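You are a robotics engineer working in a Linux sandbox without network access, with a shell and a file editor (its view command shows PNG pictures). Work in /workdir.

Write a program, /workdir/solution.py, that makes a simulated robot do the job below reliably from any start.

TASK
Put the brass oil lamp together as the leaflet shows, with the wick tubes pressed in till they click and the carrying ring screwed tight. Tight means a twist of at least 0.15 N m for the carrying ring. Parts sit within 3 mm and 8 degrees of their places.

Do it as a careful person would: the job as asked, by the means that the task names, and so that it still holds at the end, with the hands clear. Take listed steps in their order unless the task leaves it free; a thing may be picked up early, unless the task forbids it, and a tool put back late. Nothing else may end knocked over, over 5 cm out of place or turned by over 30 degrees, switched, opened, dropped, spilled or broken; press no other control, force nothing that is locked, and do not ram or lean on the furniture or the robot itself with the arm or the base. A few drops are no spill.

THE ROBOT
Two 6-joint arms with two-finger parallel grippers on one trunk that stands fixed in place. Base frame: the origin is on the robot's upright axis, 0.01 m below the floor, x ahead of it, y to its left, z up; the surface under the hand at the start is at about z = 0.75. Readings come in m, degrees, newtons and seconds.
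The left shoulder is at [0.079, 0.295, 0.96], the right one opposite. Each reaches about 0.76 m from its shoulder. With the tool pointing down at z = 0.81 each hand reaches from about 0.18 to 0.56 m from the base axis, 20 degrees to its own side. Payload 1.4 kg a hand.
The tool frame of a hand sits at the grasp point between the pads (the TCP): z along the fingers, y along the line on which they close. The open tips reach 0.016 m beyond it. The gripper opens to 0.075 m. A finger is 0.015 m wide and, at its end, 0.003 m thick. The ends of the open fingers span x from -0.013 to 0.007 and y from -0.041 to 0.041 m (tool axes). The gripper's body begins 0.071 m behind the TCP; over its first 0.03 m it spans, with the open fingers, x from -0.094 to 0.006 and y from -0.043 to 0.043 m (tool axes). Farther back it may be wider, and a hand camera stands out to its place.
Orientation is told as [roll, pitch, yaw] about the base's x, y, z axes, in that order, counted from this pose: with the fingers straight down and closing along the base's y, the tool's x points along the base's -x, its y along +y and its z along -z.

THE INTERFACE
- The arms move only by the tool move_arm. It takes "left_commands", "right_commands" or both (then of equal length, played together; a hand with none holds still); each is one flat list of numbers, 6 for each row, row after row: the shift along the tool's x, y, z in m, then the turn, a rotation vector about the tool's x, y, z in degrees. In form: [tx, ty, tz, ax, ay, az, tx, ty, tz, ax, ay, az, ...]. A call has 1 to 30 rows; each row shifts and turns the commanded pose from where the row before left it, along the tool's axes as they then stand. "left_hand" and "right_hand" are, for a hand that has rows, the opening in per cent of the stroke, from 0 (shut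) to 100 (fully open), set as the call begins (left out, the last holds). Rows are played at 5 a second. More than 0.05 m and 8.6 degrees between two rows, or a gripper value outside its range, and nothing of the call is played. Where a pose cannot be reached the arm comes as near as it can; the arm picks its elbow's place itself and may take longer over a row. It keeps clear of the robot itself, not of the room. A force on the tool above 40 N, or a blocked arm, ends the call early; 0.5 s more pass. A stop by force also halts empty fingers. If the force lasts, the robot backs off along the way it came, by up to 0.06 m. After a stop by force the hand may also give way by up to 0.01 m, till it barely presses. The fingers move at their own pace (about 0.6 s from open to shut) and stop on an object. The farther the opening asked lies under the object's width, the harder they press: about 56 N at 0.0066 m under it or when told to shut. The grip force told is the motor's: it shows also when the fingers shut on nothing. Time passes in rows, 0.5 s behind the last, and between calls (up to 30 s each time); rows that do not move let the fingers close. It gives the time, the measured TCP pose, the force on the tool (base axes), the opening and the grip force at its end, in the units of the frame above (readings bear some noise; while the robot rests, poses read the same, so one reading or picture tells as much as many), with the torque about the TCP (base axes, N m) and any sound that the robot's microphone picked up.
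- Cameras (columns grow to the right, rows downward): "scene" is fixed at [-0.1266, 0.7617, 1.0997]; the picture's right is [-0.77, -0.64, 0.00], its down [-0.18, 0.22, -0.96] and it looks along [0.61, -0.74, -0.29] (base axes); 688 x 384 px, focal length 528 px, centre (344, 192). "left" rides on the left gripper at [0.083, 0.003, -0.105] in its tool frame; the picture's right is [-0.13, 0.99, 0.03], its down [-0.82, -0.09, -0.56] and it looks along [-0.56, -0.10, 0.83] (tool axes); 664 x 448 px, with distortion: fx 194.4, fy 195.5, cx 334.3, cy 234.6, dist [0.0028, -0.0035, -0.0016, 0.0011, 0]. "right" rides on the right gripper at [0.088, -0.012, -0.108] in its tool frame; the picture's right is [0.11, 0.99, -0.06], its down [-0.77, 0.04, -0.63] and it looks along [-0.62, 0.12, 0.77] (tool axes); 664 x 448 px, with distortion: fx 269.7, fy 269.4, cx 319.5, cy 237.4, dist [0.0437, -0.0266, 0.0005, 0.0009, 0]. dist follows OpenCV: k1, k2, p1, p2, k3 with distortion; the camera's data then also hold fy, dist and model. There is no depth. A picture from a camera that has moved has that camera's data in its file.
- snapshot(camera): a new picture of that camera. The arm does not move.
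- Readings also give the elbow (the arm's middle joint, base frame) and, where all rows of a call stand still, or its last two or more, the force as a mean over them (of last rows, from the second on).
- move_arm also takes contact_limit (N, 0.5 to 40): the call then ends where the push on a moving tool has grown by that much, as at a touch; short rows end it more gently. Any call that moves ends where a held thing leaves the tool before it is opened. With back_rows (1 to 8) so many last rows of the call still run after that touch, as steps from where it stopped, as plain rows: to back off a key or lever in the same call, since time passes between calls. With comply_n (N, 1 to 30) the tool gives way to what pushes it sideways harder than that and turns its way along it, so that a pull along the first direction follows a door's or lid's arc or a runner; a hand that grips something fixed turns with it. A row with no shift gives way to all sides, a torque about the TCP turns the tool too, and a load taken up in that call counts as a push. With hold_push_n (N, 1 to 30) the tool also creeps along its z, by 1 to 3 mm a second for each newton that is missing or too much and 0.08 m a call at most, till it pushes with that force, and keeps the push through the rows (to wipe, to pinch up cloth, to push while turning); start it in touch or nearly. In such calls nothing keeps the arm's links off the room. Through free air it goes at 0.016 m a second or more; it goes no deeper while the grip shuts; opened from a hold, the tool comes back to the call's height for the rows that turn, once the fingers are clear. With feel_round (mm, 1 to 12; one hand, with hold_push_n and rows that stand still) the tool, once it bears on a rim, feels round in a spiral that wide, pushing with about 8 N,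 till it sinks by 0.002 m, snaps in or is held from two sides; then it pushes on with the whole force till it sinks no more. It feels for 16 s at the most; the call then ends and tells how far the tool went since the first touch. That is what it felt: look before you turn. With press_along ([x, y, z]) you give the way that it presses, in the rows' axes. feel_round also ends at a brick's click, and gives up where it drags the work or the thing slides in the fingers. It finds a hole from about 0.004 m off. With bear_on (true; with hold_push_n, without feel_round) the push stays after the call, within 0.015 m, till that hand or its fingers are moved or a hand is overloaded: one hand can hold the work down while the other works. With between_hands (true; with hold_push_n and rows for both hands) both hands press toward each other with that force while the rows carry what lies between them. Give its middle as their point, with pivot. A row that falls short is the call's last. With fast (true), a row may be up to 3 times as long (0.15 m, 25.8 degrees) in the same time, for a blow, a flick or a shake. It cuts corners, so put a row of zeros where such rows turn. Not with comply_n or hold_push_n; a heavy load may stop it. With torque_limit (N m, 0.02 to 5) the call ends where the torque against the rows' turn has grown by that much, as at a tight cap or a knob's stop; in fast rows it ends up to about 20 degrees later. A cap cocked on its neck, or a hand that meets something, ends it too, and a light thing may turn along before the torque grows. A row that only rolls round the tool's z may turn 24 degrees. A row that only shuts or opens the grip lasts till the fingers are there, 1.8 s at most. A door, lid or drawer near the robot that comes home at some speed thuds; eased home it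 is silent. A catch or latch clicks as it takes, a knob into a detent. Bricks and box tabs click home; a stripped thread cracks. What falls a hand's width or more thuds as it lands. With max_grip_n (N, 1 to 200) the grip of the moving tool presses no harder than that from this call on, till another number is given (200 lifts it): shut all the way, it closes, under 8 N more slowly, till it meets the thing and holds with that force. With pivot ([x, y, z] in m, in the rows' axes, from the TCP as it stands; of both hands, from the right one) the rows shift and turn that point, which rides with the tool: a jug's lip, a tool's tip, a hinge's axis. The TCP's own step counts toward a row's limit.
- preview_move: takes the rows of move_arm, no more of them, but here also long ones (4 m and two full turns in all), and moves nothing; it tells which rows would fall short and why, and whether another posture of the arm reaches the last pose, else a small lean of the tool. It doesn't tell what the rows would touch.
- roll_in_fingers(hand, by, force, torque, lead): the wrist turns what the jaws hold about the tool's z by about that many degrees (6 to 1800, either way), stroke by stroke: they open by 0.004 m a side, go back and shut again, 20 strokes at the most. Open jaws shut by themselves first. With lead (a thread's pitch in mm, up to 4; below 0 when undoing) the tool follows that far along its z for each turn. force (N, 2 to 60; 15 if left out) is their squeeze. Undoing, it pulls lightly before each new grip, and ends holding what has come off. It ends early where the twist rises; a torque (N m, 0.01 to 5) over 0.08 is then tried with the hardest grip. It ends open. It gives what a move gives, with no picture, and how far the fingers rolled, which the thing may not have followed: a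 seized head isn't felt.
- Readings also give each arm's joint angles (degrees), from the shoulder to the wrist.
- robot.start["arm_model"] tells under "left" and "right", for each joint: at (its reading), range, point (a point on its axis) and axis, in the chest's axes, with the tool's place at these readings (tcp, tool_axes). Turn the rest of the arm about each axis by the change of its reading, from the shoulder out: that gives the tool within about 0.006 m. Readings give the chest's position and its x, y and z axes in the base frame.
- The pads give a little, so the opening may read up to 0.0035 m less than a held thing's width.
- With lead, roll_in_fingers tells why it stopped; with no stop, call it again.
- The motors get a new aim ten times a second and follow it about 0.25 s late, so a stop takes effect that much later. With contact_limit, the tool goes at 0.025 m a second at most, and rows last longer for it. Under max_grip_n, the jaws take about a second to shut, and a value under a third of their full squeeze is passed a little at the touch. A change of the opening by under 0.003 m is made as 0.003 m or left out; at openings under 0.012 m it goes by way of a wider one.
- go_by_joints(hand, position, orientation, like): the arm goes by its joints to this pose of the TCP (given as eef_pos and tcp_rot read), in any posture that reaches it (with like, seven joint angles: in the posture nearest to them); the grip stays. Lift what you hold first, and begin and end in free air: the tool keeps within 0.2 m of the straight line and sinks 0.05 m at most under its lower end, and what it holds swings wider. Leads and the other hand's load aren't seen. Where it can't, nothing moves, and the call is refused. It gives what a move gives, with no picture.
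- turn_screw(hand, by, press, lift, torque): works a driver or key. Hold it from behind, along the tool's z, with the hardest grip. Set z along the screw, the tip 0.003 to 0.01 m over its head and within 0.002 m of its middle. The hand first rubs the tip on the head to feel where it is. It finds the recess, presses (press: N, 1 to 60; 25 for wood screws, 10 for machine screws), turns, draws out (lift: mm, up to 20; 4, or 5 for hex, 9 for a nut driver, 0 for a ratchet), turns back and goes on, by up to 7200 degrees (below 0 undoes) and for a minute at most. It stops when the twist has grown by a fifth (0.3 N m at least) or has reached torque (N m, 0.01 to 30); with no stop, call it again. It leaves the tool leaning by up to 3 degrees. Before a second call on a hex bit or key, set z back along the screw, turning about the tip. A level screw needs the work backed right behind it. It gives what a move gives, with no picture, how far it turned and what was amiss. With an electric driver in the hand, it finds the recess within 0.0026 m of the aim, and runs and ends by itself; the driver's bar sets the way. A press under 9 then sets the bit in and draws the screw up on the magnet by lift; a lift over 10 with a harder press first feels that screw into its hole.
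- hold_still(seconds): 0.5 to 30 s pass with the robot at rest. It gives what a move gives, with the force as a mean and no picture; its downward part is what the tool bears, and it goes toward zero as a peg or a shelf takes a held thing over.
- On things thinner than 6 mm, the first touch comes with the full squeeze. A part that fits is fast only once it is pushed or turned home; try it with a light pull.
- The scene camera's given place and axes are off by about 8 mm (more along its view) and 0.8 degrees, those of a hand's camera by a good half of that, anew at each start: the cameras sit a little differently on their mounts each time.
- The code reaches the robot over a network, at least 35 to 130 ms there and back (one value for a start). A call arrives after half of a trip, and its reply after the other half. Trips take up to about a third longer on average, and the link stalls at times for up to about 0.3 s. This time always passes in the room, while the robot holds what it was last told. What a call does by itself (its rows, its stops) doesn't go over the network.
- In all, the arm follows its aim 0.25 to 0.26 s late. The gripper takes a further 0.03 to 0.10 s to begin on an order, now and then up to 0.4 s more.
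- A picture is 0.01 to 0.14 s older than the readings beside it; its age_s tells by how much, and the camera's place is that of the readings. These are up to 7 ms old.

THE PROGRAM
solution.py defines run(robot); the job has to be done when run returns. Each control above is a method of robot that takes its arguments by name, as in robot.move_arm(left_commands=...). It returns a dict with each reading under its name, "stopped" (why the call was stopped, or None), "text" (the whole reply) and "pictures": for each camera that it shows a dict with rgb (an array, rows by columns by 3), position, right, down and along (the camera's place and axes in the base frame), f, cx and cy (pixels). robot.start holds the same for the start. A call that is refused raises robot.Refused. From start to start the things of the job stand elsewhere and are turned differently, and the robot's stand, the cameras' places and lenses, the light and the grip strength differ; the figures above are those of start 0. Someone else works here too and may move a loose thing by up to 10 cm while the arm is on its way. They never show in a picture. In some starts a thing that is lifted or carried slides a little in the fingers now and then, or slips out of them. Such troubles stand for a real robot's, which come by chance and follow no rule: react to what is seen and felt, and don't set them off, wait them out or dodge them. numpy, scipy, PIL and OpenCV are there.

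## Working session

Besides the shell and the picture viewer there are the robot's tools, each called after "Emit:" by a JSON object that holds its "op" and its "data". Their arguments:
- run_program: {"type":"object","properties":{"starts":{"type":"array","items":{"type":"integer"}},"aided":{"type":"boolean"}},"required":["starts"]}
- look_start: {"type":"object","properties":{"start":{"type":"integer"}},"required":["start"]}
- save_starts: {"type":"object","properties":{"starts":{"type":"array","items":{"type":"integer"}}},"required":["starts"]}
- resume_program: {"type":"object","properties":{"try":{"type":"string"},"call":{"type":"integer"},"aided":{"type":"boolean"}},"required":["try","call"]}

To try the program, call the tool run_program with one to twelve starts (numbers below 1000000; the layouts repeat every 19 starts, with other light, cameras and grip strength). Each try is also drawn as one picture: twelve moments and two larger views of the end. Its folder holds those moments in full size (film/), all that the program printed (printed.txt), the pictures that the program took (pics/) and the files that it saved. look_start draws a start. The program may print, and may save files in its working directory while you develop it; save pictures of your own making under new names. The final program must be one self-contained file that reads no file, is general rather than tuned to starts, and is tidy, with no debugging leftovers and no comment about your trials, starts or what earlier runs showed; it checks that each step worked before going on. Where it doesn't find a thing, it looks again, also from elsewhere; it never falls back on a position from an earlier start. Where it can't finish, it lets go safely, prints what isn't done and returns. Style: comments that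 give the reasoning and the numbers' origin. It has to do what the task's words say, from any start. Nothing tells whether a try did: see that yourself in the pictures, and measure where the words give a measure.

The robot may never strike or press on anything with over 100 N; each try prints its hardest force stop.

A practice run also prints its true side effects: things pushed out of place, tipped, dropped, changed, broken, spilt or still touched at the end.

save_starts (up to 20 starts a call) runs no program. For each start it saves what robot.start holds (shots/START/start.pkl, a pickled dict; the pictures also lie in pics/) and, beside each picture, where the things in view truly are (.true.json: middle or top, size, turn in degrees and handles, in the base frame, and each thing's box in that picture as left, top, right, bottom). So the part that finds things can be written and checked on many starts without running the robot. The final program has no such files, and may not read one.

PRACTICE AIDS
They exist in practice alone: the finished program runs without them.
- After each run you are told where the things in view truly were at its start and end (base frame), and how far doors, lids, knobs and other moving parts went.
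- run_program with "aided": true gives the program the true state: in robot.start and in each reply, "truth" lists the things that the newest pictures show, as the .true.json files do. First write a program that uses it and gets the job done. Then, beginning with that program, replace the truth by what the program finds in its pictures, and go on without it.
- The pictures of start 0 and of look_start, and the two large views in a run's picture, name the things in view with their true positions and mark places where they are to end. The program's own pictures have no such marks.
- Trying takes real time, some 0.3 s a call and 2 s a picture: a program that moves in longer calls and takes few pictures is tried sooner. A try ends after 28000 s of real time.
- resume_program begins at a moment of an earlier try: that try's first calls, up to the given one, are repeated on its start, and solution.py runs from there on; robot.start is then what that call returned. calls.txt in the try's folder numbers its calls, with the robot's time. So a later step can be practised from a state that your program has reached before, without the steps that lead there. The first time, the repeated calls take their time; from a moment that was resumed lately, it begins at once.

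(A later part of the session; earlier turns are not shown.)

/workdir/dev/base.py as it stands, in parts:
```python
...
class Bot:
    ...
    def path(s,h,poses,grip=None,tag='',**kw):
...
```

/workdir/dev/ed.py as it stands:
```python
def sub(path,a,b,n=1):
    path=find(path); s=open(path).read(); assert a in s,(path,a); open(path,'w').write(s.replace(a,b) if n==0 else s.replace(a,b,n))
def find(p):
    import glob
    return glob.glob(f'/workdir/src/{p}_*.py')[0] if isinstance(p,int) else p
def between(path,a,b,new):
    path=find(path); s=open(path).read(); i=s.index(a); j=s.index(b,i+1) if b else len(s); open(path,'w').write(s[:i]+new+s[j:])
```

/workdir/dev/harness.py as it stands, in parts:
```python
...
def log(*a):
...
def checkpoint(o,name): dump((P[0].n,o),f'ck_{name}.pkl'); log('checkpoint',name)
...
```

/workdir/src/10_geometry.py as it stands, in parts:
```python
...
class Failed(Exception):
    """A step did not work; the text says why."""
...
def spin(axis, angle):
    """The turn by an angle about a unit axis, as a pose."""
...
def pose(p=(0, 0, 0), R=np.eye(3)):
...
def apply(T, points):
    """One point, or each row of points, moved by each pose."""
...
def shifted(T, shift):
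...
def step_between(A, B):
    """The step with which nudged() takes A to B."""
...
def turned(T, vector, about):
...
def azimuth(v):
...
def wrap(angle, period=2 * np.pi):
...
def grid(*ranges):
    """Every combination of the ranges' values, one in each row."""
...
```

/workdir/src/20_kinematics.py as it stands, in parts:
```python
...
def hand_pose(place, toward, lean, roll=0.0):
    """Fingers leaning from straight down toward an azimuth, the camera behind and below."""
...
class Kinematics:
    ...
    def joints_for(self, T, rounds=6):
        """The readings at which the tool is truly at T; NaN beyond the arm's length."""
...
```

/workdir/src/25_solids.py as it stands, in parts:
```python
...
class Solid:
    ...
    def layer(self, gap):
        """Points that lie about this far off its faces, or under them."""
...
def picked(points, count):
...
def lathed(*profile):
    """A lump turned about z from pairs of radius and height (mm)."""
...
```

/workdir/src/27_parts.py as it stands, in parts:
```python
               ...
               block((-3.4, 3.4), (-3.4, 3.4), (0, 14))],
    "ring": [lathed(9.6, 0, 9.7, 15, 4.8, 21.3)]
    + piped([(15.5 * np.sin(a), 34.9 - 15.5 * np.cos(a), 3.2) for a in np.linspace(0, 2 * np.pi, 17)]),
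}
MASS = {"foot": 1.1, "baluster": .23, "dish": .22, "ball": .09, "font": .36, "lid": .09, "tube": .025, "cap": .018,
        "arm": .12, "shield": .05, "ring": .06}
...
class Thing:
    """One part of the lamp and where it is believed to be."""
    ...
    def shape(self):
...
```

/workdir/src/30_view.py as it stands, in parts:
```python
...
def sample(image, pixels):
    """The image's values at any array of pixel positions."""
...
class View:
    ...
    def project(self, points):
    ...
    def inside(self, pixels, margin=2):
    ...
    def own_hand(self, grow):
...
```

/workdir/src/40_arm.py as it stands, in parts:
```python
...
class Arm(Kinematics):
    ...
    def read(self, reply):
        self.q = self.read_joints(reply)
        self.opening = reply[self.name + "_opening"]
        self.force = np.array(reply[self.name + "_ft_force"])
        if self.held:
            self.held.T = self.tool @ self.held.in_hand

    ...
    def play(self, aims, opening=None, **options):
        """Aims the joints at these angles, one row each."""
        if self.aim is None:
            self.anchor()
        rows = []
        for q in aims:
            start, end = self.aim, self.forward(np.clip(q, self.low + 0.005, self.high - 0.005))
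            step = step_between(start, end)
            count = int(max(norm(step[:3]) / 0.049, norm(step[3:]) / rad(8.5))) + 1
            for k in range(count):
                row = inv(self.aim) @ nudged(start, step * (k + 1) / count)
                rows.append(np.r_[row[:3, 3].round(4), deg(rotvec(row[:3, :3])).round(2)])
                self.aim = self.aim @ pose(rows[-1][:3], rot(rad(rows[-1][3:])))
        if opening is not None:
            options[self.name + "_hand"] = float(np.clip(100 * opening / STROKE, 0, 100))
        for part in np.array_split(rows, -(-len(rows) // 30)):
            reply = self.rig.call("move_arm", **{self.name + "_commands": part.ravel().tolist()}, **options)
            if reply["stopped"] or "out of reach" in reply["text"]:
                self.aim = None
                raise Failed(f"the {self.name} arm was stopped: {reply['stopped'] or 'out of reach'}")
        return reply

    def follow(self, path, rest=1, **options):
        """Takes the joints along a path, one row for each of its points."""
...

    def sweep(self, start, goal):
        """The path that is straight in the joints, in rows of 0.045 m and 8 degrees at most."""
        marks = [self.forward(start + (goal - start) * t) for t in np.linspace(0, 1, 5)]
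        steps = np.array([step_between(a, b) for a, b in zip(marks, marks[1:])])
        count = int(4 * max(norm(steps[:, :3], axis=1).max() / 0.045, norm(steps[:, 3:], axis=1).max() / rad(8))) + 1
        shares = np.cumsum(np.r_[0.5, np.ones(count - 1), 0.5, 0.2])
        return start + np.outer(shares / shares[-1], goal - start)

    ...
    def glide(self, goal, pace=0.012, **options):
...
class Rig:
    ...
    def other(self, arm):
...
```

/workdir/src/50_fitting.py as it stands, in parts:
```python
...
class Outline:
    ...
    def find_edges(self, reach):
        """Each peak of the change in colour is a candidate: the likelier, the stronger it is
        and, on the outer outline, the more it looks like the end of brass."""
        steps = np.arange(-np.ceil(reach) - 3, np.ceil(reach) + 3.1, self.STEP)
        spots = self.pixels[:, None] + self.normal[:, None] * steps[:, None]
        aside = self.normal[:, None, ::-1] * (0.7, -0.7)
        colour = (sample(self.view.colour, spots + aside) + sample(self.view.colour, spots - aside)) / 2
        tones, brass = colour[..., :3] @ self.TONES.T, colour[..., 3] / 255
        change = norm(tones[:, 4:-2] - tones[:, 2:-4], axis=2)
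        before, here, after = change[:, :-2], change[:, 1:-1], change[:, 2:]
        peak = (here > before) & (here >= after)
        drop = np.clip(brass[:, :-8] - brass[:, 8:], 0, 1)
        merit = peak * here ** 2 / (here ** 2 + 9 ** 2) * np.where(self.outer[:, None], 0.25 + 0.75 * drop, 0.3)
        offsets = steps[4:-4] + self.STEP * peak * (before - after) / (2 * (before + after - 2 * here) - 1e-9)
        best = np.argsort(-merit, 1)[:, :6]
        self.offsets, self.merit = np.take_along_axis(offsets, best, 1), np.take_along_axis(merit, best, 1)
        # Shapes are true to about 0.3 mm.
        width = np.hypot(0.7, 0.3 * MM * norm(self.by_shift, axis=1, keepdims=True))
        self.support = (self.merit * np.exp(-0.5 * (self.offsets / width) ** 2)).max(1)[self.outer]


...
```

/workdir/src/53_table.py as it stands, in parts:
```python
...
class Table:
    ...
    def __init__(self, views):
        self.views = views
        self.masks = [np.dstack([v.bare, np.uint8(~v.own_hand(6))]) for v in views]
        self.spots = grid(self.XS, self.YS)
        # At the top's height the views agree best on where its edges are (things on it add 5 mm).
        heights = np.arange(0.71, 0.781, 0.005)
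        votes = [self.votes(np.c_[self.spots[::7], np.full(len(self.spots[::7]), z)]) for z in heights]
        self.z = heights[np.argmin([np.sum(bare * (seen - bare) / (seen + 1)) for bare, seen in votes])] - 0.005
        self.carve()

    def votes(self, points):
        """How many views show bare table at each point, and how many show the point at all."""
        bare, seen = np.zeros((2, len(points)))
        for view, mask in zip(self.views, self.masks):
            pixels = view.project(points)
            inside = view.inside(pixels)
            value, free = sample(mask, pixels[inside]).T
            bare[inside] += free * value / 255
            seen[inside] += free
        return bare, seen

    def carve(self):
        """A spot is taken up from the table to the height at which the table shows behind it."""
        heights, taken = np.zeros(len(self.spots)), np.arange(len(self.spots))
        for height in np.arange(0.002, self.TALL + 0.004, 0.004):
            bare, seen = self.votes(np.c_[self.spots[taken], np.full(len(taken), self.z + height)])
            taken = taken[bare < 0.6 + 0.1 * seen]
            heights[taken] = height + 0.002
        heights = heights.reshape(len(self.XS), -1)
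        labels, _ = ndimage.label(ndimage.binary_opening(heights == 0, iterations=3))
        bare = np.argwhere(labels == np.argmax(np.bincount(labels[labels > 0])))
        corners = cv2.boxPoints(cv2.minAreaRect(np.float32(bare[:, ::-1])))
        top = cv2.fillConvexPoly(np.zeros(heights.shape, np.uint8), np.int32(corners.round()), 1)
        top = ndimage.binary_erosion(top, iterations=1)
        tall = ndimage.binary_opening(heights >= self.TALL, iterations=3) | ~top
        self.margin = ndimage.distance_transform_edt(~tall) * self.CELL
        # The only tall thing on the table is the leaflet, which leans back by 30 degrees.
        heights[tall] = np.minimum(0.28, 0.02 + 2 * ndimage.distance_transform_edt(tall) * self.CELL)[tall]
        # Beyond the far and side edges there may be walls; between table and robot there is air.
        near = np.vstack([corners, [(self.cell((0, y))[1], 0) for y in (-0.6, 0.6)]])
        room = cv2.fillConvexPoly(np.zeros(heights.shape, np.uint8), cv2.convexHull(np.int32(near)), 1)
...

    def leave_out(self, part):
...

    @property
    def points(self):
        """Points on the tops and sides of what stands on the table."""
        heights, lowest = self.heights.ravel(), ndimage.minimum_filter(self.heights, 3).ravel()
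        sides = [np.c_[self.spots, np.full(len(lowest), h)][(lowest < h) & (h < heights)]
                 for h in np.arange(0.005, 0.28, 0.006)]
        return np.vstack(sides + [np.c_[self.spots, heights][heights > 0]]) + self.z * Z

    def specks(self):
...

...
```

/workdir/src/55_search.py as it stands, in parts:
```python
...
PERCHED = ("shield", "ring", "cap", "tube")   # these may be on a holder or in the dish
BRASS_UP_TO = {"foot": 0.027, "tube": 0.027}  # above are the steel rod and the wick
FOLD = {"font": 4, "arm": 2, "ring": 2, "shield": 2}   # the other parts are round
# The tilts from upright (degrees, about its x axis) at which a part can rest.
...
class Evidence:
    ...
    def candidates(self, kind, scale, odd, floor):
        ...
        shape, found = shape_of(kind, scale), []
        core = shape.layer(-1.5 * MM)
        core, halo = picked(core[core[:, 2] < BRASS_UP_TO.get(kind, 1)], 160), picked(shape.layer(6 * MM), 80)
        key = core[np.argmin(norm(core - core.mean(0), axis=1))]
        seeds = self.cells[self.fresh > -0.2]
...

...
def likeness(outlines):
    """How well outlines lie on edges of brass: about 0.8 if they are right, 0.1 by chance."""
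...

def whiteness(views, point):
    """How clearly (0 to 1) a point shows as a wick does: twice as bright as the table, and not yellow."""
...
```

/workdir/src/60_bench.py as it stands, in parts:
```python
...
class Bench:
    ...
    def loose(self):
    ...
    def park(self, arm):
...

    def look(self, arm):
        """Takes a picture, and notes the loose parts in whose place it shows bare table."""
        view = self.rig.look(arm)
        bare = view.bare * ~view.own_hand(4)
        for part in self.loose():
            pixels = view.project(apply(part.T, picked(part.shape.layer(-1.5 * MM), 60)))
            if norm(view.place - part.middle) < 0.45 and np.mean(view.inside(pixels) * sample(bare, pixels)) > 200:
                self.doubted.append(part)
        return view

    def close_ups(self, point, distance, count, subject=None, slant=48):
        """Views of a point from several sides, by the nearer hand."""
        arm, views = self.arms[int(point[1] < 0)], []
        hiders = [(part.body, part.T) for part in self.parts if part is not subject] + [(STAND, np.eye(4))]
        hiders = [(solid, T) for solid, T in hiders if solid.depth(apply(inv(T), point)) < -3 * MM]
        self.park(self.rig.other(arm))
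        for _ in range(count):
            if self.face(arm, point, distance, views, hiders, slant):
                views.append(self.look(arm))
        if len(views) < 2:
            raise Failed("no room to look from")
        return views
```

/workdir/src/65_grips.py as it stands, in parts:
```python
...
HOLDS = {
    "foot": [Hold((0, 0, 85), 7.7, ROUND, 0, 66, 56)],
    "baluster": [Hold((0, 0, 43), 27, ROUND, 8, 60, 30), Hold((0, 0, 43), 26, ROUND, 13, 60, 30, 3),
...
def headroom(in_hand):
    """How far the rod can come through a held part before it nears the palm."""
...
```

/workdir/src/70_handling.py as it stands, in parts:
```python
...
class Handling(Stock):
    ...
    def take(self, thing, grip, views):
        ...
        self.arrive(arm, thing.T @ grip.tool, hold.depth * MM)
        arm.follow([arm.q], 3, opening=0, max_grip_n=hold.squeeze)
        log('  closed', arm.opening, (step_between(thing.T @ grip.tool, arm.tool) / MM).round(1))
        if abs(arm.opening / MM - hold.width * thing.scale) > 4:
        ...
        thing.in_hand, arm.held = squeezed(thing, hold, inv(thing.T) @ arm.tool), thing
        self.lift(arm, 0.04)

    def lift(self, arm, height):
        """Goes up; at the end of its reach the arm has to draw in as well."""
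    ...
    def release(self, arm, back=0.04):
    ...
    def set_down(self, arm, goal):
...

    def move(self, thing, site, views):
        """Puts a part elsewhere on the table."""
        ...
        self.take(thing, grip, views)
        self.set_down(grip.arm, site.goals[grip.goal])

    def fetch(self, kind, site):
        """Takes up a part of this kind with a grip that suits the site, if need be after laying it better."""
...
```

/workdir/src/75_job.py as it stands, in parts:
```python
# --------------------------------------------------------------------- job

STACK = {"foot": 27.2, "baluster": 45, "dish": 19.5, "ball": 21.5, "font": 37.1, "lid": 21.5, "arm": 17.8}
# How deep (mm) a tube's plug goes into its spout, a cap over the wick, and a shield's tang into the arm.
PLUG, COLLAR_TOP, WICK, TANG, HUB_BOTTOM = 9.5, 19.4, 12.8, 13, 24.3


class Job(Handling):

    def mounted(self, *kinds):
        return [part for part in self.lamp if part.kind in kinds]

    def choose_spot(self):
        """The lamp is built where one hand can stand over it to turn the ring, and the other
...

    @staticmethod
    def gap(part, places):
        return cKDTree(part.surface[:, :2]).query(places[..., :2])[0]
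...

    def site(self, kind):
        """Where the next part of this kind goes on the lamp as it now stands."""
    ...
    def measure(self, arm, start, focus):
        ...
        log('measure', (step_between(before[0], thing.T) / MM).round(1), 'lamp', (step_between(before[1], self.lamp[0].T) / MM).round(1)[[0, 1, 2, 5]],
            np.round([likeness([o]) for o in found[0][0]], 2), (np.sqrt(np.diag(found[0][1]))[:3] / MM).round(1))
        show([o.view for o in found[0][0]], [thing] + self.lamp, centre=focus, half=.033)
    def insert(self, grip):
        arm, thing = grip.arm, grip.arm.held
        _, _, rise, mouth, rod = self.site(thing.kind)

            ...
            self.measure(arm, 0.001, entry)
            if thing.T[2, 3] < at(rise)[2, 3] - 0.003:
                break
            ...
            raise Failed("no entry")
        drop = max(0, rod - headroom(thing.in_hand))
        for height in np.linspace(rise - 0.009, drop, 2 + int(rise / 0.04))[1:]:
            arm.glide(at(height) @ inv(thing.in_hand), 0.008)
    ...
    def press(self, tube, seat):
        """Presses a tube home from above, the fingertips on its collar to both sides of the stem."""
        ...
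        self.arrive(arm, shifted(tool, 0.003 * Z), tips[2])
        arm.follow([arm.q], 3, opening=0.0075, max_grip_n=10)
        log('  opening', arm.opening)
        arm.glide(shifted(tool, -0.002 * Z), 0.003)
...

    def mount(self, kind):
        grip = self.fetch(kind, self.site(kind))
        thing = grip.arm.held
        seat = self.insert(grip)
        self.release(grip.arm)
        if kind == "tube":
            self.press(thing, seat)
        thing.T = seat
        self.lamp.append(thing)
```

```bash
cd /workdir && ./lg 70
```

```text
== /workdir/runs/032_start14
926 1634s checkpoint t
930 1650s stroke 0 -89.7 2.8 [0.2 1.2] lag [-3. -0.  1.  3.  3.  5.] 0.01 0.0059 22.6
934 1660s checkpoint t
938 1676s stroke 1 -90.0 2.0 [ 1.1 -0.3] lag [-3. -1.  3. -0. -5. -0.] 0.07 0.0057 22.2
942 1686s checkpoint t
995 1742s stroke 2 -67.1 1.5 [1.  0.3] lag [-1.  3. -3. 11.  3. 34.] 0.4 0.0059 22.0
996 1743s stroke 2 -69.9 1.4 [1.3 0.2] lag [-0.  4. -5. 14.  4. 39.] 0.49 0.0059 21.9
997 1744s stroke 2 -72.6 1.4 [1.  0.2] lag [-0.  2. -2. 11.  4. 43.] 0.5 0.0059 21.7
999 1747s stroke 2 -80.5 1.6 [ 1.4 -0. ] lag [ 1. -1.  4.  2.  2. 11.] 0.12 0.0059 22.3
1000 1748s stroke 2 -83.5 1.5 [ 1.6 -0.4] lag [ 2.  4. -4.  8.  3. 12.] 0.08 0.0059 21.9
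1002 1750s stroke 2 -89.8 1.5 [0.5 0.6] lag [-1.  2. -1.  4.  3.  5.] 0.07 0.0059 22.1
1006 1760s checkpoint t
1058 1815s stroke 3 -65.4 1.0 [ 1.9 -0. ] lag [ 0.  6. -7. 13.  0. 13.] 0.18 0.0059 21.6
1059 1816s stroke 3 -67.4 1.0 [ 1.6 -0.1] lag [ 0. -0.  2.  7.  2. 30.] 0.42 0.0059 21.8
1060 1817s stroke 3 -69.8 1.1 [1.5 0.1] lag [ 0.  4. -4. 14.  4. 40.] 0.41 0.0059 22.1
1061 1818s stroke 3 -72.7 1.1 [ 1.6 -0. ] lag [ 1.  2. -0. 11.  4. 44.] 0.5 0.0059 22.6
1062 1820s stroke 3 -77.5 1.0 [ 1.6 -0.3] lag [ 1.  3. -3.  8.  2. 12.] 0.15 0.0059 22.3
1063 1821s stroke 3 -80.6 1.2 [ 1.8 -0.5] lag [ 3.  3. -2.  7.  2. 12.] 0.12 0.0059 21.9
1064 1822s stroke 3 -83.6 1.1 [ 1.7 -1. ] lag [ 4.  0.  2.  3.  2. 12.] 0.1 0.0059 21.7
1066 1824s stroke 3 -90.0 1.0 [ 1.4 -0.5] lag [ 3.  6. -7. 10.  3.  5.] 0.05 0.0059 21.8
1070 1834s checkpoint t
1122 1889s stroke 4 -65.0 0.2 [1.5 0.5] lag [ 0.  4. -5. 12.  2. 18.] 0.22 0.0059 21.6
1123 1890s stroke 4 -67.1 0.4 [1.2 0.5] lag [-0. -1.  4.  6.  3. 34.] 0.35 0.0059 21.6
1124 1891s stroke 4 -69.7 0.1 [1.2 0.1] lag [ 1.  4. -4. 13.  4. 42.] 0.43 0.0059 21.4
1125 1892s stroke 4 -72.5 0.3 [1.  0.5] lag [ 0.  6. -7. 17.  4. 46.] 0.51 0.0059 22.3
1130 1897s stroke 4 -89.9 0.2 [ 0.9 -0.1] lag [ 1. -1.  4. -1.  3.  5.] 0.03 0.0059 21.7
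1134 1908s checkpoint t
1186 1963s stroke 5 -65.2 -0.4 [ 2.  -0.6] lag [ 2. -1.  2.  5.  2. 18.] 0.23 0.0059 21.6
1187 1964s stroke 5 -67.2 0.4 [ 2.4 -1.1] lag [ 4.  5. -3. 12.  5. 39.] 0.42 0.0059 22.2
1188 1965s stroke 5 -69.9 -0.5 [0.9 0.6] lag [-1.  2. -3. 12.  4. 39.] 0.49 0.0059 21.6
1189 1966s stroke 5 -72.6 -0.4 [1.  0.3] lag [-0.  4. -6. 15.  4. 44.] 0.57 0.0059 21.6
1190 1967s stroke 5 -77.4 -0.3 [1.  0.4] lag [  0.   8. -11.  15.   4.  12.] 0.14 0.0059 22.0
1194 1972s stroke 5 -89.6 -0.5 [0.8 0. ] lag [-0.  3. -4.  7.  1.  9.] 0.06 0.0059 21.7
1198 1982s checkpoint t
1235 2022s stroke 6 -20.3 0.2 [2.5 0.1] lag [ 2.  2.  1.  6.  4. 13.] 0.12 0.0057 21.8
1237 2024s stroke 6 -26.1 -0.5 [2.4 0.3] lag [ 1.  3. -3. 10.  5. 15.] 0.16 0.0059 21.5
1238 2025s stroke 6 -29.1 -0.5 [2.4 0. ] lag [ 3.  5. -5. 12.  6. 17.] 0.13 0.0059 22.3
1239 2026s stroke 6 -31.7 -0.6 [1.7 1.4] lag [-2.  5. -6. 15.  5. 20.] 0.14 0.0059 22.5
1240 2027s stroke 6 -35.0 -0.7 [2.2 0.3] lag [-0.  2. -1.  9.  1. 17.] 0.18 0.0057 21.5
1241 2028s stroke 6 -37.9 -0.6 [2.3 0.1] lag [-0.  2. -1. 10.  1. 19.] 0.2 0.0057 21.8
1242 2029s stroke 6 -40.9 -0.7 [ 2.4 -0. ] lag [ 0.  2. -2. 10.  1. 19.] 0.23 0.0057 22.5
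1243 2030s stroke 6 -43.9 -0.6 [ 2.4 -0.4] lag [ 1.  2. -2. 10.  0. 21.] 0.26 0.0057 21.5
1244 2031s stroke 6 -46.7 -0.6 [ 2.5 -0.4] lag [-0.  2. -1.  9. -1. 23.] 0.28 0.0059 21.7
1245 2032s stroke 6 -49.6 -0.7 [ 2.2 -0.2] lag [-1. -0.  2.  7. -2. 24.] 0.27 0.0057 21.7
1246 2033s stroke 6 -52.5 -0.8 [ 2.2 -0.6] lag [-2. -2.  4.  5. -4. 27.] 0.32 0.0057 22.0
1247 2034s stroke 6 -55.0 0.0 [ 2.4 -0.5] lag [-1.  3. -1. 11. -2. 36.] 0.32 0.0059 21.9
1248 2035s stroke 6 -58.4 -0.6 [ 2.2 -0.3] lag [-2.  0.  1.  8. -5. 27.] 0.35 0.0059 22.5
1249 2036s stroke 6 -61.0 -0.6 [ 1.9 -0.1] lag [-3. -2.  4.  6. -4. 34.] 0.39 0.0059 22.7
1250 2038s stroke 6 -63.5 -0.1 [ 2.  -0.1] lag [-3.  4. -2. 13. -4. 44.] 0.49 0.0059 22.3
1251 2038s stroke 6 -65.1 -0.7 [ 1.6 -0.5] lag [-2.  1. -1. 14. -1. 69.] 0.74 0.0059 21.8
1252 2040s stroke 6 -67.7 -0.8 [ 1.7 -0.7] lag [-2.  2. -1. 16. -2. 77.] 0.82 0.0059 22.7
1253 2041s stroke 6 -70.2 -0.7 [ 1.6 -0.8] lag [-1.  2. -2. 18. -1. 87.] 0.92 0.0059 22.7
1254 2042s stroke 6 -72.6 -0.8 [ 1.6 -1.1] lag [-0.  2. -2. 19. -0. 97.] 0.99 0.0059 22.4
1254 2042s checkpoint stuck
```

```bash
cd /workdir
sed -n 95,203p src/35_calibration.py
```

```text
            D[k, :, at:at + len(spread)] = by_errors * spread
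            D[k, :, shared + 6 * k:shared + 6 * k + 6] = J * self.LEFT_OVER
        D = D.reshape(6 * count, -1)
        now = np.r_[np.ravel([(a.errors - ERROR_MEAN) / np.maximum(ERROR_SPREAD, 1e-9) for a in self.arms]),
                    np.ravel(self.extra / self.LEFT_OVER)]
        hessian, gradient = D.T @ hessian @ D + np.eye(len(now)), D.T @ gradient + now
        for k, arm in enumerate(self.arms):   # over the work, the fingertips are only some millimetres off
            q = arm.inverse(hand_pose((0.38, arm.root[1] / 2, 0.82), 0, 0))
            camera, by_errors, _ = arm.camera_model(q, 0.0)
            tip = arm.true_pose(q)[:3, 3]
            by_errors[:, 6:12] = 0
            A = (by_errors[:3] + np.cross(by_errors[3:].T, tip - camera[:3, 3]).T) * spread / 0.003
            own = slice(k * len(spread), (k + 1) * len(spread))
            hessian[own, own] += A.T @ A
            gradient[own] += A.T @ (tip - arm.forward(q)[:3, 3]) / 0.003
        step = -np.linalg.solve(hessian, gradient)
        for arm, change in zip(self.arms, step[:shared].reshape((-1,) + ERROR_SPREAD.shape)):
            arm.errors = arm.errors + change * ERROR_SPREAD
        self.extra += step[shared:].reshape(-1, 6) * self.LEFT_OVER
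        for view, extra in zip(self.views, self.extra):
            view.T = view.arm.camera_model(view.q, view.slack, extra)[0]
        return D @ step

    def fit_pairs(self, pairs, scales):
        """Makes the rays of matched features meet, heeding ever fewer that miss widely."""
        columns = (6 * self.owner[pairs][..., None] + np.arange(6)).reshape(-1, 12)
        for scale in scales:
            (pa, a), (pb, b) = self.rays(pairs[:, 0]), self.rays(pairs[:, 1])
            line = pb - pa
            size = np.sqrt((cross(line, a) ** 2 + cross(line, b) ** 2).sum(1, keepdims=True) / 2)
            miss = (cross(a, b) * line).sum(1, keepdims=True) / size
            by_line = cross(a, b) / size - miss * line / (line ** 2).sum(1, keepdims=True)
            weight = 1 / (1 + (miss / scale) ** 2) / scale
            J = np.c_[-by_line, cross(a, cross(b, line)) / size, by_line, cross(b, cross(line, a)) / size]
            J = rows_to_sparse(J * weight, columns, 6 * len(self.views))
            self.improve((J.T @ J).toarray(), J.T @ (miss * weight)[:, 0])
        return miss[:, 0]

    def triangulate(self, pairs):
        links = sparse.csr_matrix((np.ones(len(pairs)), pairs.T), shape=(len(self.owner),) * 2)
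        links = (links + links.T).tocsr()
        degree = np.diff(links.indptr)
        places, rays = self.rays(np.arange(len(degree)))
        free, points, tracks = degree > 0, [], []
        for seed in np.argsort(-degree)[:np.sum(degree > 1)]:
            if not free[seed]:
                continue
            track = links[seed].indices
            track = np.union1d(track, links[track].indices)
            track = track[free[track]]
            across = np.eye(3) - rays[track, :, None] * rays[track, None]
            miss = np.zeros(len(track))
            for _ in range(6):
                weighted = across / (1 + (miss / 0.004) ** 2)[:, None, None]
                point = np.linalg.solve(weighted.sum(0) + 1e-10 * np.eye(3),
                                        np.einsum("nab,nb->a", weighted, places[track]))
                miss = norm(unit(point - places[track]) - rays[track], axis=1)
            track = track[miss < 0.008]
            if len(track) >= 3 and (rays[track] @ rays[track].T).min() < 0.99:
                free[track] = False
                points.append(point)
                tracks.append(track)
        if len(points) < 50:
            raise Failed("too few features in the pictures to calibrate the arms")
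        self.points, self.feature = np.array(points), np.concatenate(tracks)
        self.point_of = np.repeat(np.arange(len(tracks)), [len(t) for t in tracks])

    def adjust_bundle(self):
        blur = self.blur[self.feature]
        pose_columns = np.repeat(6 * self.owner[self.feature, None] + np.arange(6), 2, 0)
        point_columns = np.repeat(3 * self.point_of[:, None] + np.arange(3), 2, 0)
        count = len(self.points)
        for _ in range(6):
            miss, by_point, by_pose = sighting_terms(*self.poses(self.feature), self.points[self.point_of],
                                                     self.bearings[self.feature])
            weight = 1 / np.sqrt(blur ** 2 + (miss ** 2).sum(1) / 2)[:, None]
            by_point, by_pose, miss = by_point * weight[..., None], by_pose * weight[..., None], miss * weight
            A = rows_to_sparse(by_pose.reshape(-1, 6), pose_columns, 6 * len(self.views))
            B = rows_to_sparse(by_point.reshape(-1, 3), point_columns, 3 * count)
            blocks = np.tile(10 * np.eye(3), (count, 1, 1))
            np.add.at(blocks, self.point_of, np.swapaxes(by_point, 1, 2) @ by_point)
            self.doubt = np.linalg.inv(blocks)
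            doubt = sparse.bsr_matrix((self.doubt, np.arange(count), np.arange(count + 1)))
            mixed, pull = A.T @ B, B.T @ miss.ravel()
            step = self.improve((A.T @ A - mixed @ doubt @ mixed.T).toarray(),
                                A.T @ miss.ravel() - mixed @ (doubt @ pull))
            self.points -= (doubt @ (pull + mixed.T @ step)).reshape(-1, 3)

    def locate(self, view):
        """Corrects a new view's pose by the landmarks; returns the correction of each joint."""
        view.find_features()
        expected = unit(apply(inv(view.T), self.points))[self.point_of]
        near = cKDTree(expected).sparse_distance_matrix(cKDTree(view.bearings), 0.025, output_type="ndarray")
        likeness = (self.descriptors[near["i"]] * view.descriptors[near["j"]]).sum(1)
        near = near[np.argsort(-likeness)[:np.sum(likeness > 0.9)]]
        near = near[np.unique(near["j"], return_index=True)[1]]
        index, feature = self.point_of[near["i"]], near["j"]
        extra = np.zeros(6)
        for slackness in (8, 4, 2, 1.5, 1.5, 1.5) if len(index) >= 10 else ():
            T, _, J = view.arm.camera_model(view.q, view.slack, extra)
            miss, by_point, by_pose = sighting_terms(T[:3, 3], T[:3, :3], self.points[index], view.bearings[feature])
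            variance = view.blur[feature] ** 2 + np.einsum("nia,nab,nib->n", by_point, self.doubt[index], by_point)
            weight = 1 / np.sqrt(variance) / (1 + (miss ** 2).sum(1) / variance / slackness ** 2)
            A = (by_pose * weight[:, None, None]).reshape(-1, 6) @ J
            prior = 1 / (1.5 * self.LEFT_OVER) ** 2
            extra -= np.linalg.solve(A.T @ A + np.diag(prior), A.T @ (miss * weight[:, None]).ravel() + prior * extra)
        view.T = view.arm.camera_model(view.q, view.slack, extra)[0]
        view.support = len(index)
        return extra
```

```bash
cd /workdir/dev && python - <<'E'
from ed import *
# shapes
sub(27,'"ring": [lathed(9.6, 0, 9.7, 15, 4.8, 21.3)]','"ring": [lathed(9.6, 0, 9.6, 3.8, 7.5, 6.8), lathed(7.5, 6.8, 8.9, 13.6, 4.8, 21.3)]')
sub(27,'MASS = {"foot": 1.1,','# In kg, from the shapes\' volumes of brass. The foot has 1.8 kg, of which the hand takes up only half.\nMASS = {"foot": .9,')
sub(65,'Hold((0, 0, 85), 7.7','Hold((0, 0, 105), 7.7')
# table keeps no pictures
sub(53,'''        self.views = views
        self.masks = [np.dstack([v.bare, np.uint8(~v.own_hand(6))]) for v in views]
''','''        masks = {view: np.dstack([view.bare, np.uint8(~view.own_hand(6))]) for view in views}
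''')
sub(53,'self.votes(np.c_[self.spots[::7]','self.votes(masks, np.c_[self.spots[::7]')
sub(53,'self.carve()','self.carve(masks)'); sub(53,'def carve(self)','def carve(self, masks)')
sub(53,'    def votes(self, points):','    @staticmethod\n    def votes(masks, points):')
sub(53,'zip(self.views, self.masks)','masks.items()'); sub(53,'self.votes(np.c_[self.spots[taken]','self.votes(masks, np.c_[self.spots[taken]')
# arm
sub(40,'''        self.force = np.array(reply[self.name + "_ft_force"])
''','''        self.force = np.array(reply[self.name + "_ft_force"])
        self.twist = reply[self.name + "_torque"][2]
''')
sub(40,'''        """Aims the joints at these angles, one row each."""''','''        """Aims the joints at these angles, one row each. Tells whether a torque limit cut it short."""''')
sub(40,'''                self.aim = None
                raise Failed(f"the {self.name} arm was stopped: {reply['stopped'] or 'out of reach'}")
        return reply
''','''                self.aim, why = None, reply["stopped"] or "out of reach"
                if "torque grew" in why:
                    return True
                raise Failed(f"the {self.name} arm was stopped: {why}")
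        return False
''')
sub(40,'''    def sweep(self''','''    def close(self, squeeze, opening=0.0):
        """Closes the fingers, and waits till they stand."""
        for _ in range(5):
            before = self.opening
            self.follow([self.q], 2, opening=opening, max_grip_n=squeeze)
            if before - self.opening < MM:
                return

    def sweep(self''')
# outline: support of any edge
sub(50,'''        merit = peak * here ** 2 / (here ** 2 + 9 ** 2) * np.where(self.outer[:, None], 0.25 + 0.75 * drop, 0.3)
''','''        strength = peak * here ** 2 / (here ** 2 + 9 ** 2)
        merit = strength * np.where(self.outer[:, None], 0.25 + 0.75 * drop, 0.3)
''')
sub(50,'''        self.support = (self.merit * np.exp(-0.5 * (self.offsets / width) ** 2)).max(1)[self.outer]
''','''        near = np.exp(-0.5 * (offsets / width) ** 2)
        self.support, self.contrast = ((values * near).max(1)[self.outer] for values in (merit, strength))
''')
sub(55,'''def whiteness(''','''def distinctness(outlines):
    """The like for edges of any colour, as of steel, or of brass before brass."""
    contrast = np.concatenate([outline.contrast for outline in outlines])
    return contrast.sum() / (len(contrast) + 5)


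def whiteness(''')
# bench
between(60,'    def look(self, arm):','    def close_ups(','''    def look(self, arm):
        """Takes a picture, and notes the parts in whose place it shows bare table."""
        view = self.rig.look(arm)
        bare = view.bare * ~view.own_hand(4)
        for part in self.loose() + self.lamp[:1]:
            pixels = view.project(part.core)
            share = np.mean(view.inside(pixels) * sample(bare, pixels)) / 255
            if part.kind == "foot" and share > 0.1:
                self.trace(part, [view, self.rig.look(self.rig.other(arm))])
            elif share > 0.8 and norm(view.place - part.middle) < 0.45:
                log('doubted', part.kind, part.middle)
                self.doubted.append(part)
        return view

    def trace(self, foot, views):
        """Follows a foot that has been moved, at once, since its rod is in the arms' way."""
        shifts = grid(*[np.arange(-0.132, 0.133, 0.004)] * 2, [0])
        merit = -0.5 * norm(shifts, axis=1)
        for view in views:
            pixels = view.project(foot.core + shifts[:, None])
            signs = (np.float32(view.colour[..., 3]) - view.bare) / 255 * ~view.own_hand(4)
            merit += np.mean(view.inside(pixels) * sample(signs, pixels), 1)
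        shift = shifts[np.argmax(merit)]
        log('trace', shift, merit.max())
        if norm(shift) > 0.01:
            for part in self.lamp or [foot]:
                part.T = shifted(part.T, shift)
            self.doubted.append(foot)

''')
sub(27,'''    @property
    def lowest(self):''','''    @property
    def core(self):
        """Some points just inside its brass."""
        points = self.shape.layer(-1.5 * MM)
        return apply(self.T, picked(points[points[:, 2] < BRASS_UP_TO.get(self.kind, 1)], 160))

    @property
    def lowest(self):''')
sub(55,'''BRASS_UP_TO = {"foot": 0.027, "tube": 0.027}  # above are the steel rod and the wick
''','')
sub(27,'# In kg,','''BRASS_UP_TO = {"foot": 0.027, "tube": 0.027}   # in m; above are the steel rod and the wick
# In kg,''')
sub(55,'''        core = shape.layer(-1.5 * MM)
        core, halo = picked(core[core[:, 2] < BRASS_UP_TO.get(kind, 1)], 160), picked(shape.layer(6 * MM), 80)
''','''        core, halo = Thing(kind, np.eye(4), scale).core, picked(shape.layer(6 * MM), 80)
''')
# handling
sub(70,"        arm.follow([arm.q], 3, opening=0, max_grip_n=hold.squeeze)\n","        arm.close(hold.squeeze)\n")
sub(70,"        self.lift(arm, 0.04)\n\n","""        if thing.kind != "foot":
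            self.lift(arm, 0.04)

""")
sub(70,'''        self.set_down(grip.arm, site.goals[grip.goal])
''','''        (self.slide if thing.kind == "foot" else self.set_down)(grip.arm, site.goals[grip.goal])
''')
sub(70,'''    def move(self''','''    def slide(self, arm, goal):
        """The foot weighs more than a hand may bear, so it stays on the table. Friction leaves it
        short of the hand's aim; the second stroke aims as much beyond the goal."""
        foot = arm.held
        tool = goal @ inv(foot.in_hand)
        arm.glide(tool, 0.006)
        log('  slid', (step_between(goal, foot.T) / MM).round(), arm.force)
        arm.glide(shifted(tool, (tool - arm.tool)[:3, 3] * (1, 1, 0)), 0.006)
        log('  slid', (step_between(goal, foot.T) / MM).round(), arm.force)
        foot.T = shifted(goal, (arm.tool - tool)[:3, 3] * (1, 1, 0))
        self.release(arm)

    def move(self''')
s=open(find(75)).read()
def cut(a,b): return s[s.index(a):s.index(b) if b else None]
head=cut('STACK =','class Job')
mounting='# ---------------------------------------------------------------- mounting\n\n'+head+'''class Mounting(Handling):
    """Brings held parts to their seats on the lamp, and makes them fast."""

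'''+cut('    def mounted(','    def choose_spot')+cut('    def site(','    def mount(self')+'''    def screw(self, ring):
        """Turns the ring down by half turns, with a new grip for each. The seat is soft (0.006 N m
        a degree), so once the twist rises, small steps bring it to just what is wanted."""
        arm, hold, seat = self.main, HOLDS["ring"][0], ring.T[:3, 3]
        line = azimuth(seat - arm.root)

        def hand(turn, height):
            place = seat + (height + hold.spot[2] * MM * self.scale) * Z
            return hand_pose(place, line + turn, rad(hold.lean)) @ pose(MM * (X * hold.aside - Z * hold.depth))

        def swivel(tool, angle, **options):
            turns = np.linspace(0, angle, int(abs(angle) / rad(8)) + 2)[1:]
            return arm.follow(arm.joints_for(turned(tool, np.outer(turns, Z), seat)), 2, **options)

        self.park(self.rig.other(arm))
        height, idle, twists, step = THREAD * self.scale, [], [], np.pi
        for _ in range(150):
            turn = wrap(azimuth(-arm.tool[:3, 0]) - line)
            ring.T = pose(seat + height * Z) @ spin(Z, line + turn)
            if len(twists) > 1 and min(twists[-2:]) > TIGHT:
                return
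            if turn < -rad(87):
                height = max(0, height - PITCH / 2)
                arm.follow([arm.q], 1, opening=0.05)
                swivel(hand(turn, height), np.pi)
                arm.close(hold.squeeze)
                log('  regrip', arm.opening, (step_between(hand(turn + np.pi, height), arm.tool) / MM).round(1))
                if abs(arm.opening / MM - hold.width) > 3:
                    raise Failed("the fingers missed the ring")
                continue
            # Aiming 2 mm too low presses it on lightly, so that the thread takes.
            tool = hand(turn, height - 0.002) if idle else shifted(arm.tool, -0.002 * Z)
            if swivel(tool, -min(step, turn + np.pi / 2), torque_limit=0.2 if step == np.pi else 3 * TIGHT):
                step = rad(6)
            elif step == np.pi:
                idle.append(arm.twist)
            else:
                twists.append(arm.twist - np.median(idle or [0]))
            log('  stroke', round(deg(turn)), round(height / MM, 1), arm.twist, arm.force)
'''
mounting=mounting.replace("24.3\n","24.3\n# The ring's thread: its pitch and the length that takes hold (m). The twist to end with (N m, beyond\n# that of free turning) is the task's 0.15 and four times the noise of the reading.\nPITCH, THREAD, TIGHT = 0.00125, 0.0095, 0.25\n",1)
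open('/workdir/src/72_mounting.py','w').write(mounting)
job='''# --------------------------------------------------------------------- job

STEPS = ["foot", "baluster", "dish", "ball", "font"] + ["tube"] * 4 + ["cap"] * 4 + ["lid", "arm", "ring"] + ["shield"] * 2


class Job(Mounting):
    """Goes through the leaflet's steps, checks each, and mends what goes wrong."""

'''+cut('    def choose_spot','    def site(')+cut('    def mount(self',None)
open(find(75),'w').write(job)
sub(72,"[2, 3] - 0.003:","[2, 3] - 0.0022:")
sub(72,"        drop = max(0, rod - headroom(thing.in_hand))\n        for height in np.linspace(rise - 0.009,",
"        drop = THREAD - 0.002 if thing.kind == \"ring\" else max(0, rod - headroom(thing.in_hand))\n        for height in np.linspace(rise - 0.009,")
sub(72,"        arm.follow([arm.q], 3, opening=0.0075, max_grip_n=10)\n","        arm.close(10, 0.0075)\n")
sub(72,"np.round([likeness([o]) for o in found[0][0]], 2), (np.sqrt(np.diag(found[0][1]))[:3] / MM).round(1))","np.round([likeness([o]) for o in found[0][0]], 2), np.round([distinctness(f[0]) for f in found], 2))")
between(75,'    def mount(self',None,'''    def mount(self, kind):
        grip = self.fetch(kind, self.site(kind))
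        arm, thing = grip.arm, grip.arm.held
        thing.T, arm.held = self.insert(grip), None
        self.lamp.append(thing)
        if kind == "ring":
            self.screw(thing)
        self.release(arm)
        if kind == "tube":
            self.press(thing, thing.T)
''')
E
cd .. && cat > solution.py <<'E'
import sys; sys.path.insert(0,'/workdir/dev')
from rect import *
@guarded
def run(robot):
    j=job(robot,'028_start14/ck_13arm.pkl'); del j.table.views,j.table.masks
    j.mount('ring'); checkpoint(j,'ring')
    j.mount('shield'); j.mount('shield'); checkpoint(j,'shields')
    for a in j.arms: j.park(a)
E
```

```text
(no output)
```

Emit:
{"op": "resume_program", "data": {"try": "028_start14", "call": 847}}

```text
start 14: the program ran to its end; ended at 1486 s after 15 calls; force stops 0; side effects: lamp finial is still touched; picture: runs/033_start14/film.png
truly, at the start (base frame, m): lamp foot middle [0.466, 0.017, 0.84], turned -89.0 degrees; brass baluster middle [0.597, 0.005, 0.76], turned -157.0 degrees; drip dish middle [0.487, 0.241, 0.748], turned -67.0 degrees; ribbed ball middle [0.437, 0.335, 0.749], turned -149.0 degrees; four-spout oil font middle [0.427, -0.194, 0.756], turned 113.0 degrees; font lid middle [0.317, -0.083, 0.749], turned -123.0 degrees; snuffer cap middle [0.33, 0.478, 0.751], turned -128.0 degrees; snuffer cap middle [0.496, 0.152, 0.751], turned -135.0 degrees; snuffer cap middle [0.522, 0.303, 0.745], turned -9.0 degrees; snuffer cap middle [0.431, 0.165, 0.751], turned 158.0 degrees; shade arm middle [0.709, -0.063, 0.759], turned -145.0 degrees; brass shield middle [0.497, -0.319, 0.78], turned -173.0 degrees; brass shield middle [0.556, -0.313, 0.78], turned -77.0 degrees; wick tube middle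 [0.502, 0.346, 0.746], turned 131.0 degrees; wick tube middle [0.205, 0.234, 0.746], turned 176.0 degrees; wick tube middle [0.354, 0.08, 0.746], turned 175.0 degrees
truly, at the end (base frame, m): lamp foot middle [0.376, -0.056, 0.84], turned -91.0 degrees; brass baluster middle [0.377, -0.056, 0.788], turned -141.0 degrees; drip dish middle [0.376, -0.056, 0.82], turned -67.0 degrees; ribbed ball middle [0.376, -0.056, 0.841], turned -176.0 degrees; four-spout oil font middle [0.376, -0.056, 0.87], turned 123.0 degrees; font lid middle [0.376, -0.056, 0.9], turned -121.0 degrees; snuffer cap middle [0.363, -0.116, 0.907], turned 146.0 degrees; snuffer cap middle [0.39, 0.004, 0.907], turned -161.0 degrees; snuffer cap middle [0.316, -0.043, 0.907], turned 145.0 degrees; snuffer cap middle [0.435, -0.069, 0.907], turned 126.0 degrees; shade arm middle [0.376, -0.056, 0.907], turned -57.0 degrees; brass shield middle [0.497, -0.319, 0.78], turned -173.0 degrees; brass shield middle [0.556, -0.313, 0.78], turned -77.0 degrees; wick tube middle [0.364, -0.115, 0.89], turned 155.0 degrees; wick tube middle [0.317, -0.043, 0.89], turned 176.0 degrees; wick tube middle [0.436, -0.069, 0.89], turned -144.0 degrees
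```

```bash
cd /workdir && ./lg 120 190
```

```text
== /workdir/runs/033_start14
855 1474s refit ring [ 0.6 -0.2 -0.2] [0.47 0.42]
855 1474s plan ring [ 0.455 -0.304  0.781] ('right', 0.26, (0, 0, 35), 16, array([ 0.377, -0.05 ,  0.926]))
858 1479s refit ring [-0.4  0.4 -0.1] [0.47 0.41 0.54]
859 1482s   arrived [-0.4 -0.8  0.2]
861 1484s   closed 0.0059 [ 0.1 -1.8  2.5 -1.6  1.7 -4.8]
862 1486s CRASH ValueError('too many values to unpack (expected 5)') ['harness.py:49', 'solution.py:6', '75_job.py:50', '72_mounting.py:84']
862 1486s checkpoint crash
```

```bash
cd /workdir/dev && python - <<'E'
from ed import *
sub(72,"_, _, rise, mouth, rod = ","_, _, rise, mouth, rod, _ = ")
E
```

```text
(no output)
```

Emit:
{"op": "resume_program", "data": {"try": "028_start14", "call": 847}}

```text
start 14: the program ran to its end; ended at 1921 s after 221 calls; force stops 0; side effects: none; picture: runs/034_start14/film.png
truly, at the start (base frame, m): lamp foot middle [0.466, 0.017, 0.84], turned -89.0 degrees; brass baluster middle [0.597, 0.005, 0.76], turned -157.0 degrees; drip dish middle [0.487, 0.241, 0.748], turned -67.0 degrees; ribbed ball middle [0.437, 0.335, 0.749], turned -149.0 degrees; four-spout oil font middle [0.427, -0.194, 0.756], turned 113.0 degrees; font lid middle [0.317, -0.083, 0.749], turned -123.0 degrees; snuffer cap middle [0.33, 0.478, 0.751], turned -128.0 degrees; snuffer cap middle [0.496, 0.152, 0.751], turned -135.0 degrees; snuffer cap middle [0.522, 0.303, 0.745], turned -9.0 degrees; snuffer cap middle [0.431, 0.165, 0.751], turned 158.0 degrees; shade arm middle [0.709, -0.063, 0.759], turned -145.0 degrees; brass shield middle [0.497, -0.319, 0.78], turned -173.0 degrees; brass shield middle [0.556, -0.313, 0.78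], turned -77.0 degrees; wick tube middle [0.502, 0.346, 0.746], turned 131.0 degrees; wick tube middle [0.205, 0.234, 0.746], turned 176.0 degrees; wick tube middle [0.354, 0.08, 0.746], turned 175.0 degrees
truly, at the end (base frame, m): lamp foot middle [0.376, -0.056, 0.84], turned -91.0 degrees; brass baluster middle [0.377, -0.056, 0.788], turned -141.0 degrees; drip dish middle [0.376, -0.056, 0.82], turned -67.0 degrees; ribbed ball middle [0.376, -0.057, 0.841], turned -177.0 degrees; four-spout oil font middle [0.376, -0.056, 0.87], turned 123.0 degrees; font lid middle [0.376, -0.056, 0.9], turned -121.0 degrees; snuffer cap middle [0.363, -0.116, 0.907], turned 146.0 degrees; snuffer cap middle [0.39, 0.004, 0.907], turned -161.0 degrees; snuffer cap middle [0.316, -0.043, 0.907], turned 144.0 degrees; snuffer cap middle [0.435, -0.069, 0.907], turned 126.0 degrees; shade arm middle [0.376, -0.056, 0.907], turned -57.0 degrees; brass shield middle [0.427, -0.135, 0.924], turned 122.0 degrees; brass shield middle [0.325, 0.023, 0.924], turned -57.0 degrees; wick tube middle [0.363, -0.115, 0.89], turned 155.0 degrees; wick tube middle [0.317, -0.043, 0.89], turned 176.0 degrees; wick tube middle [0.436, -0.069, 0.89], turned -144.0 degrees
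```

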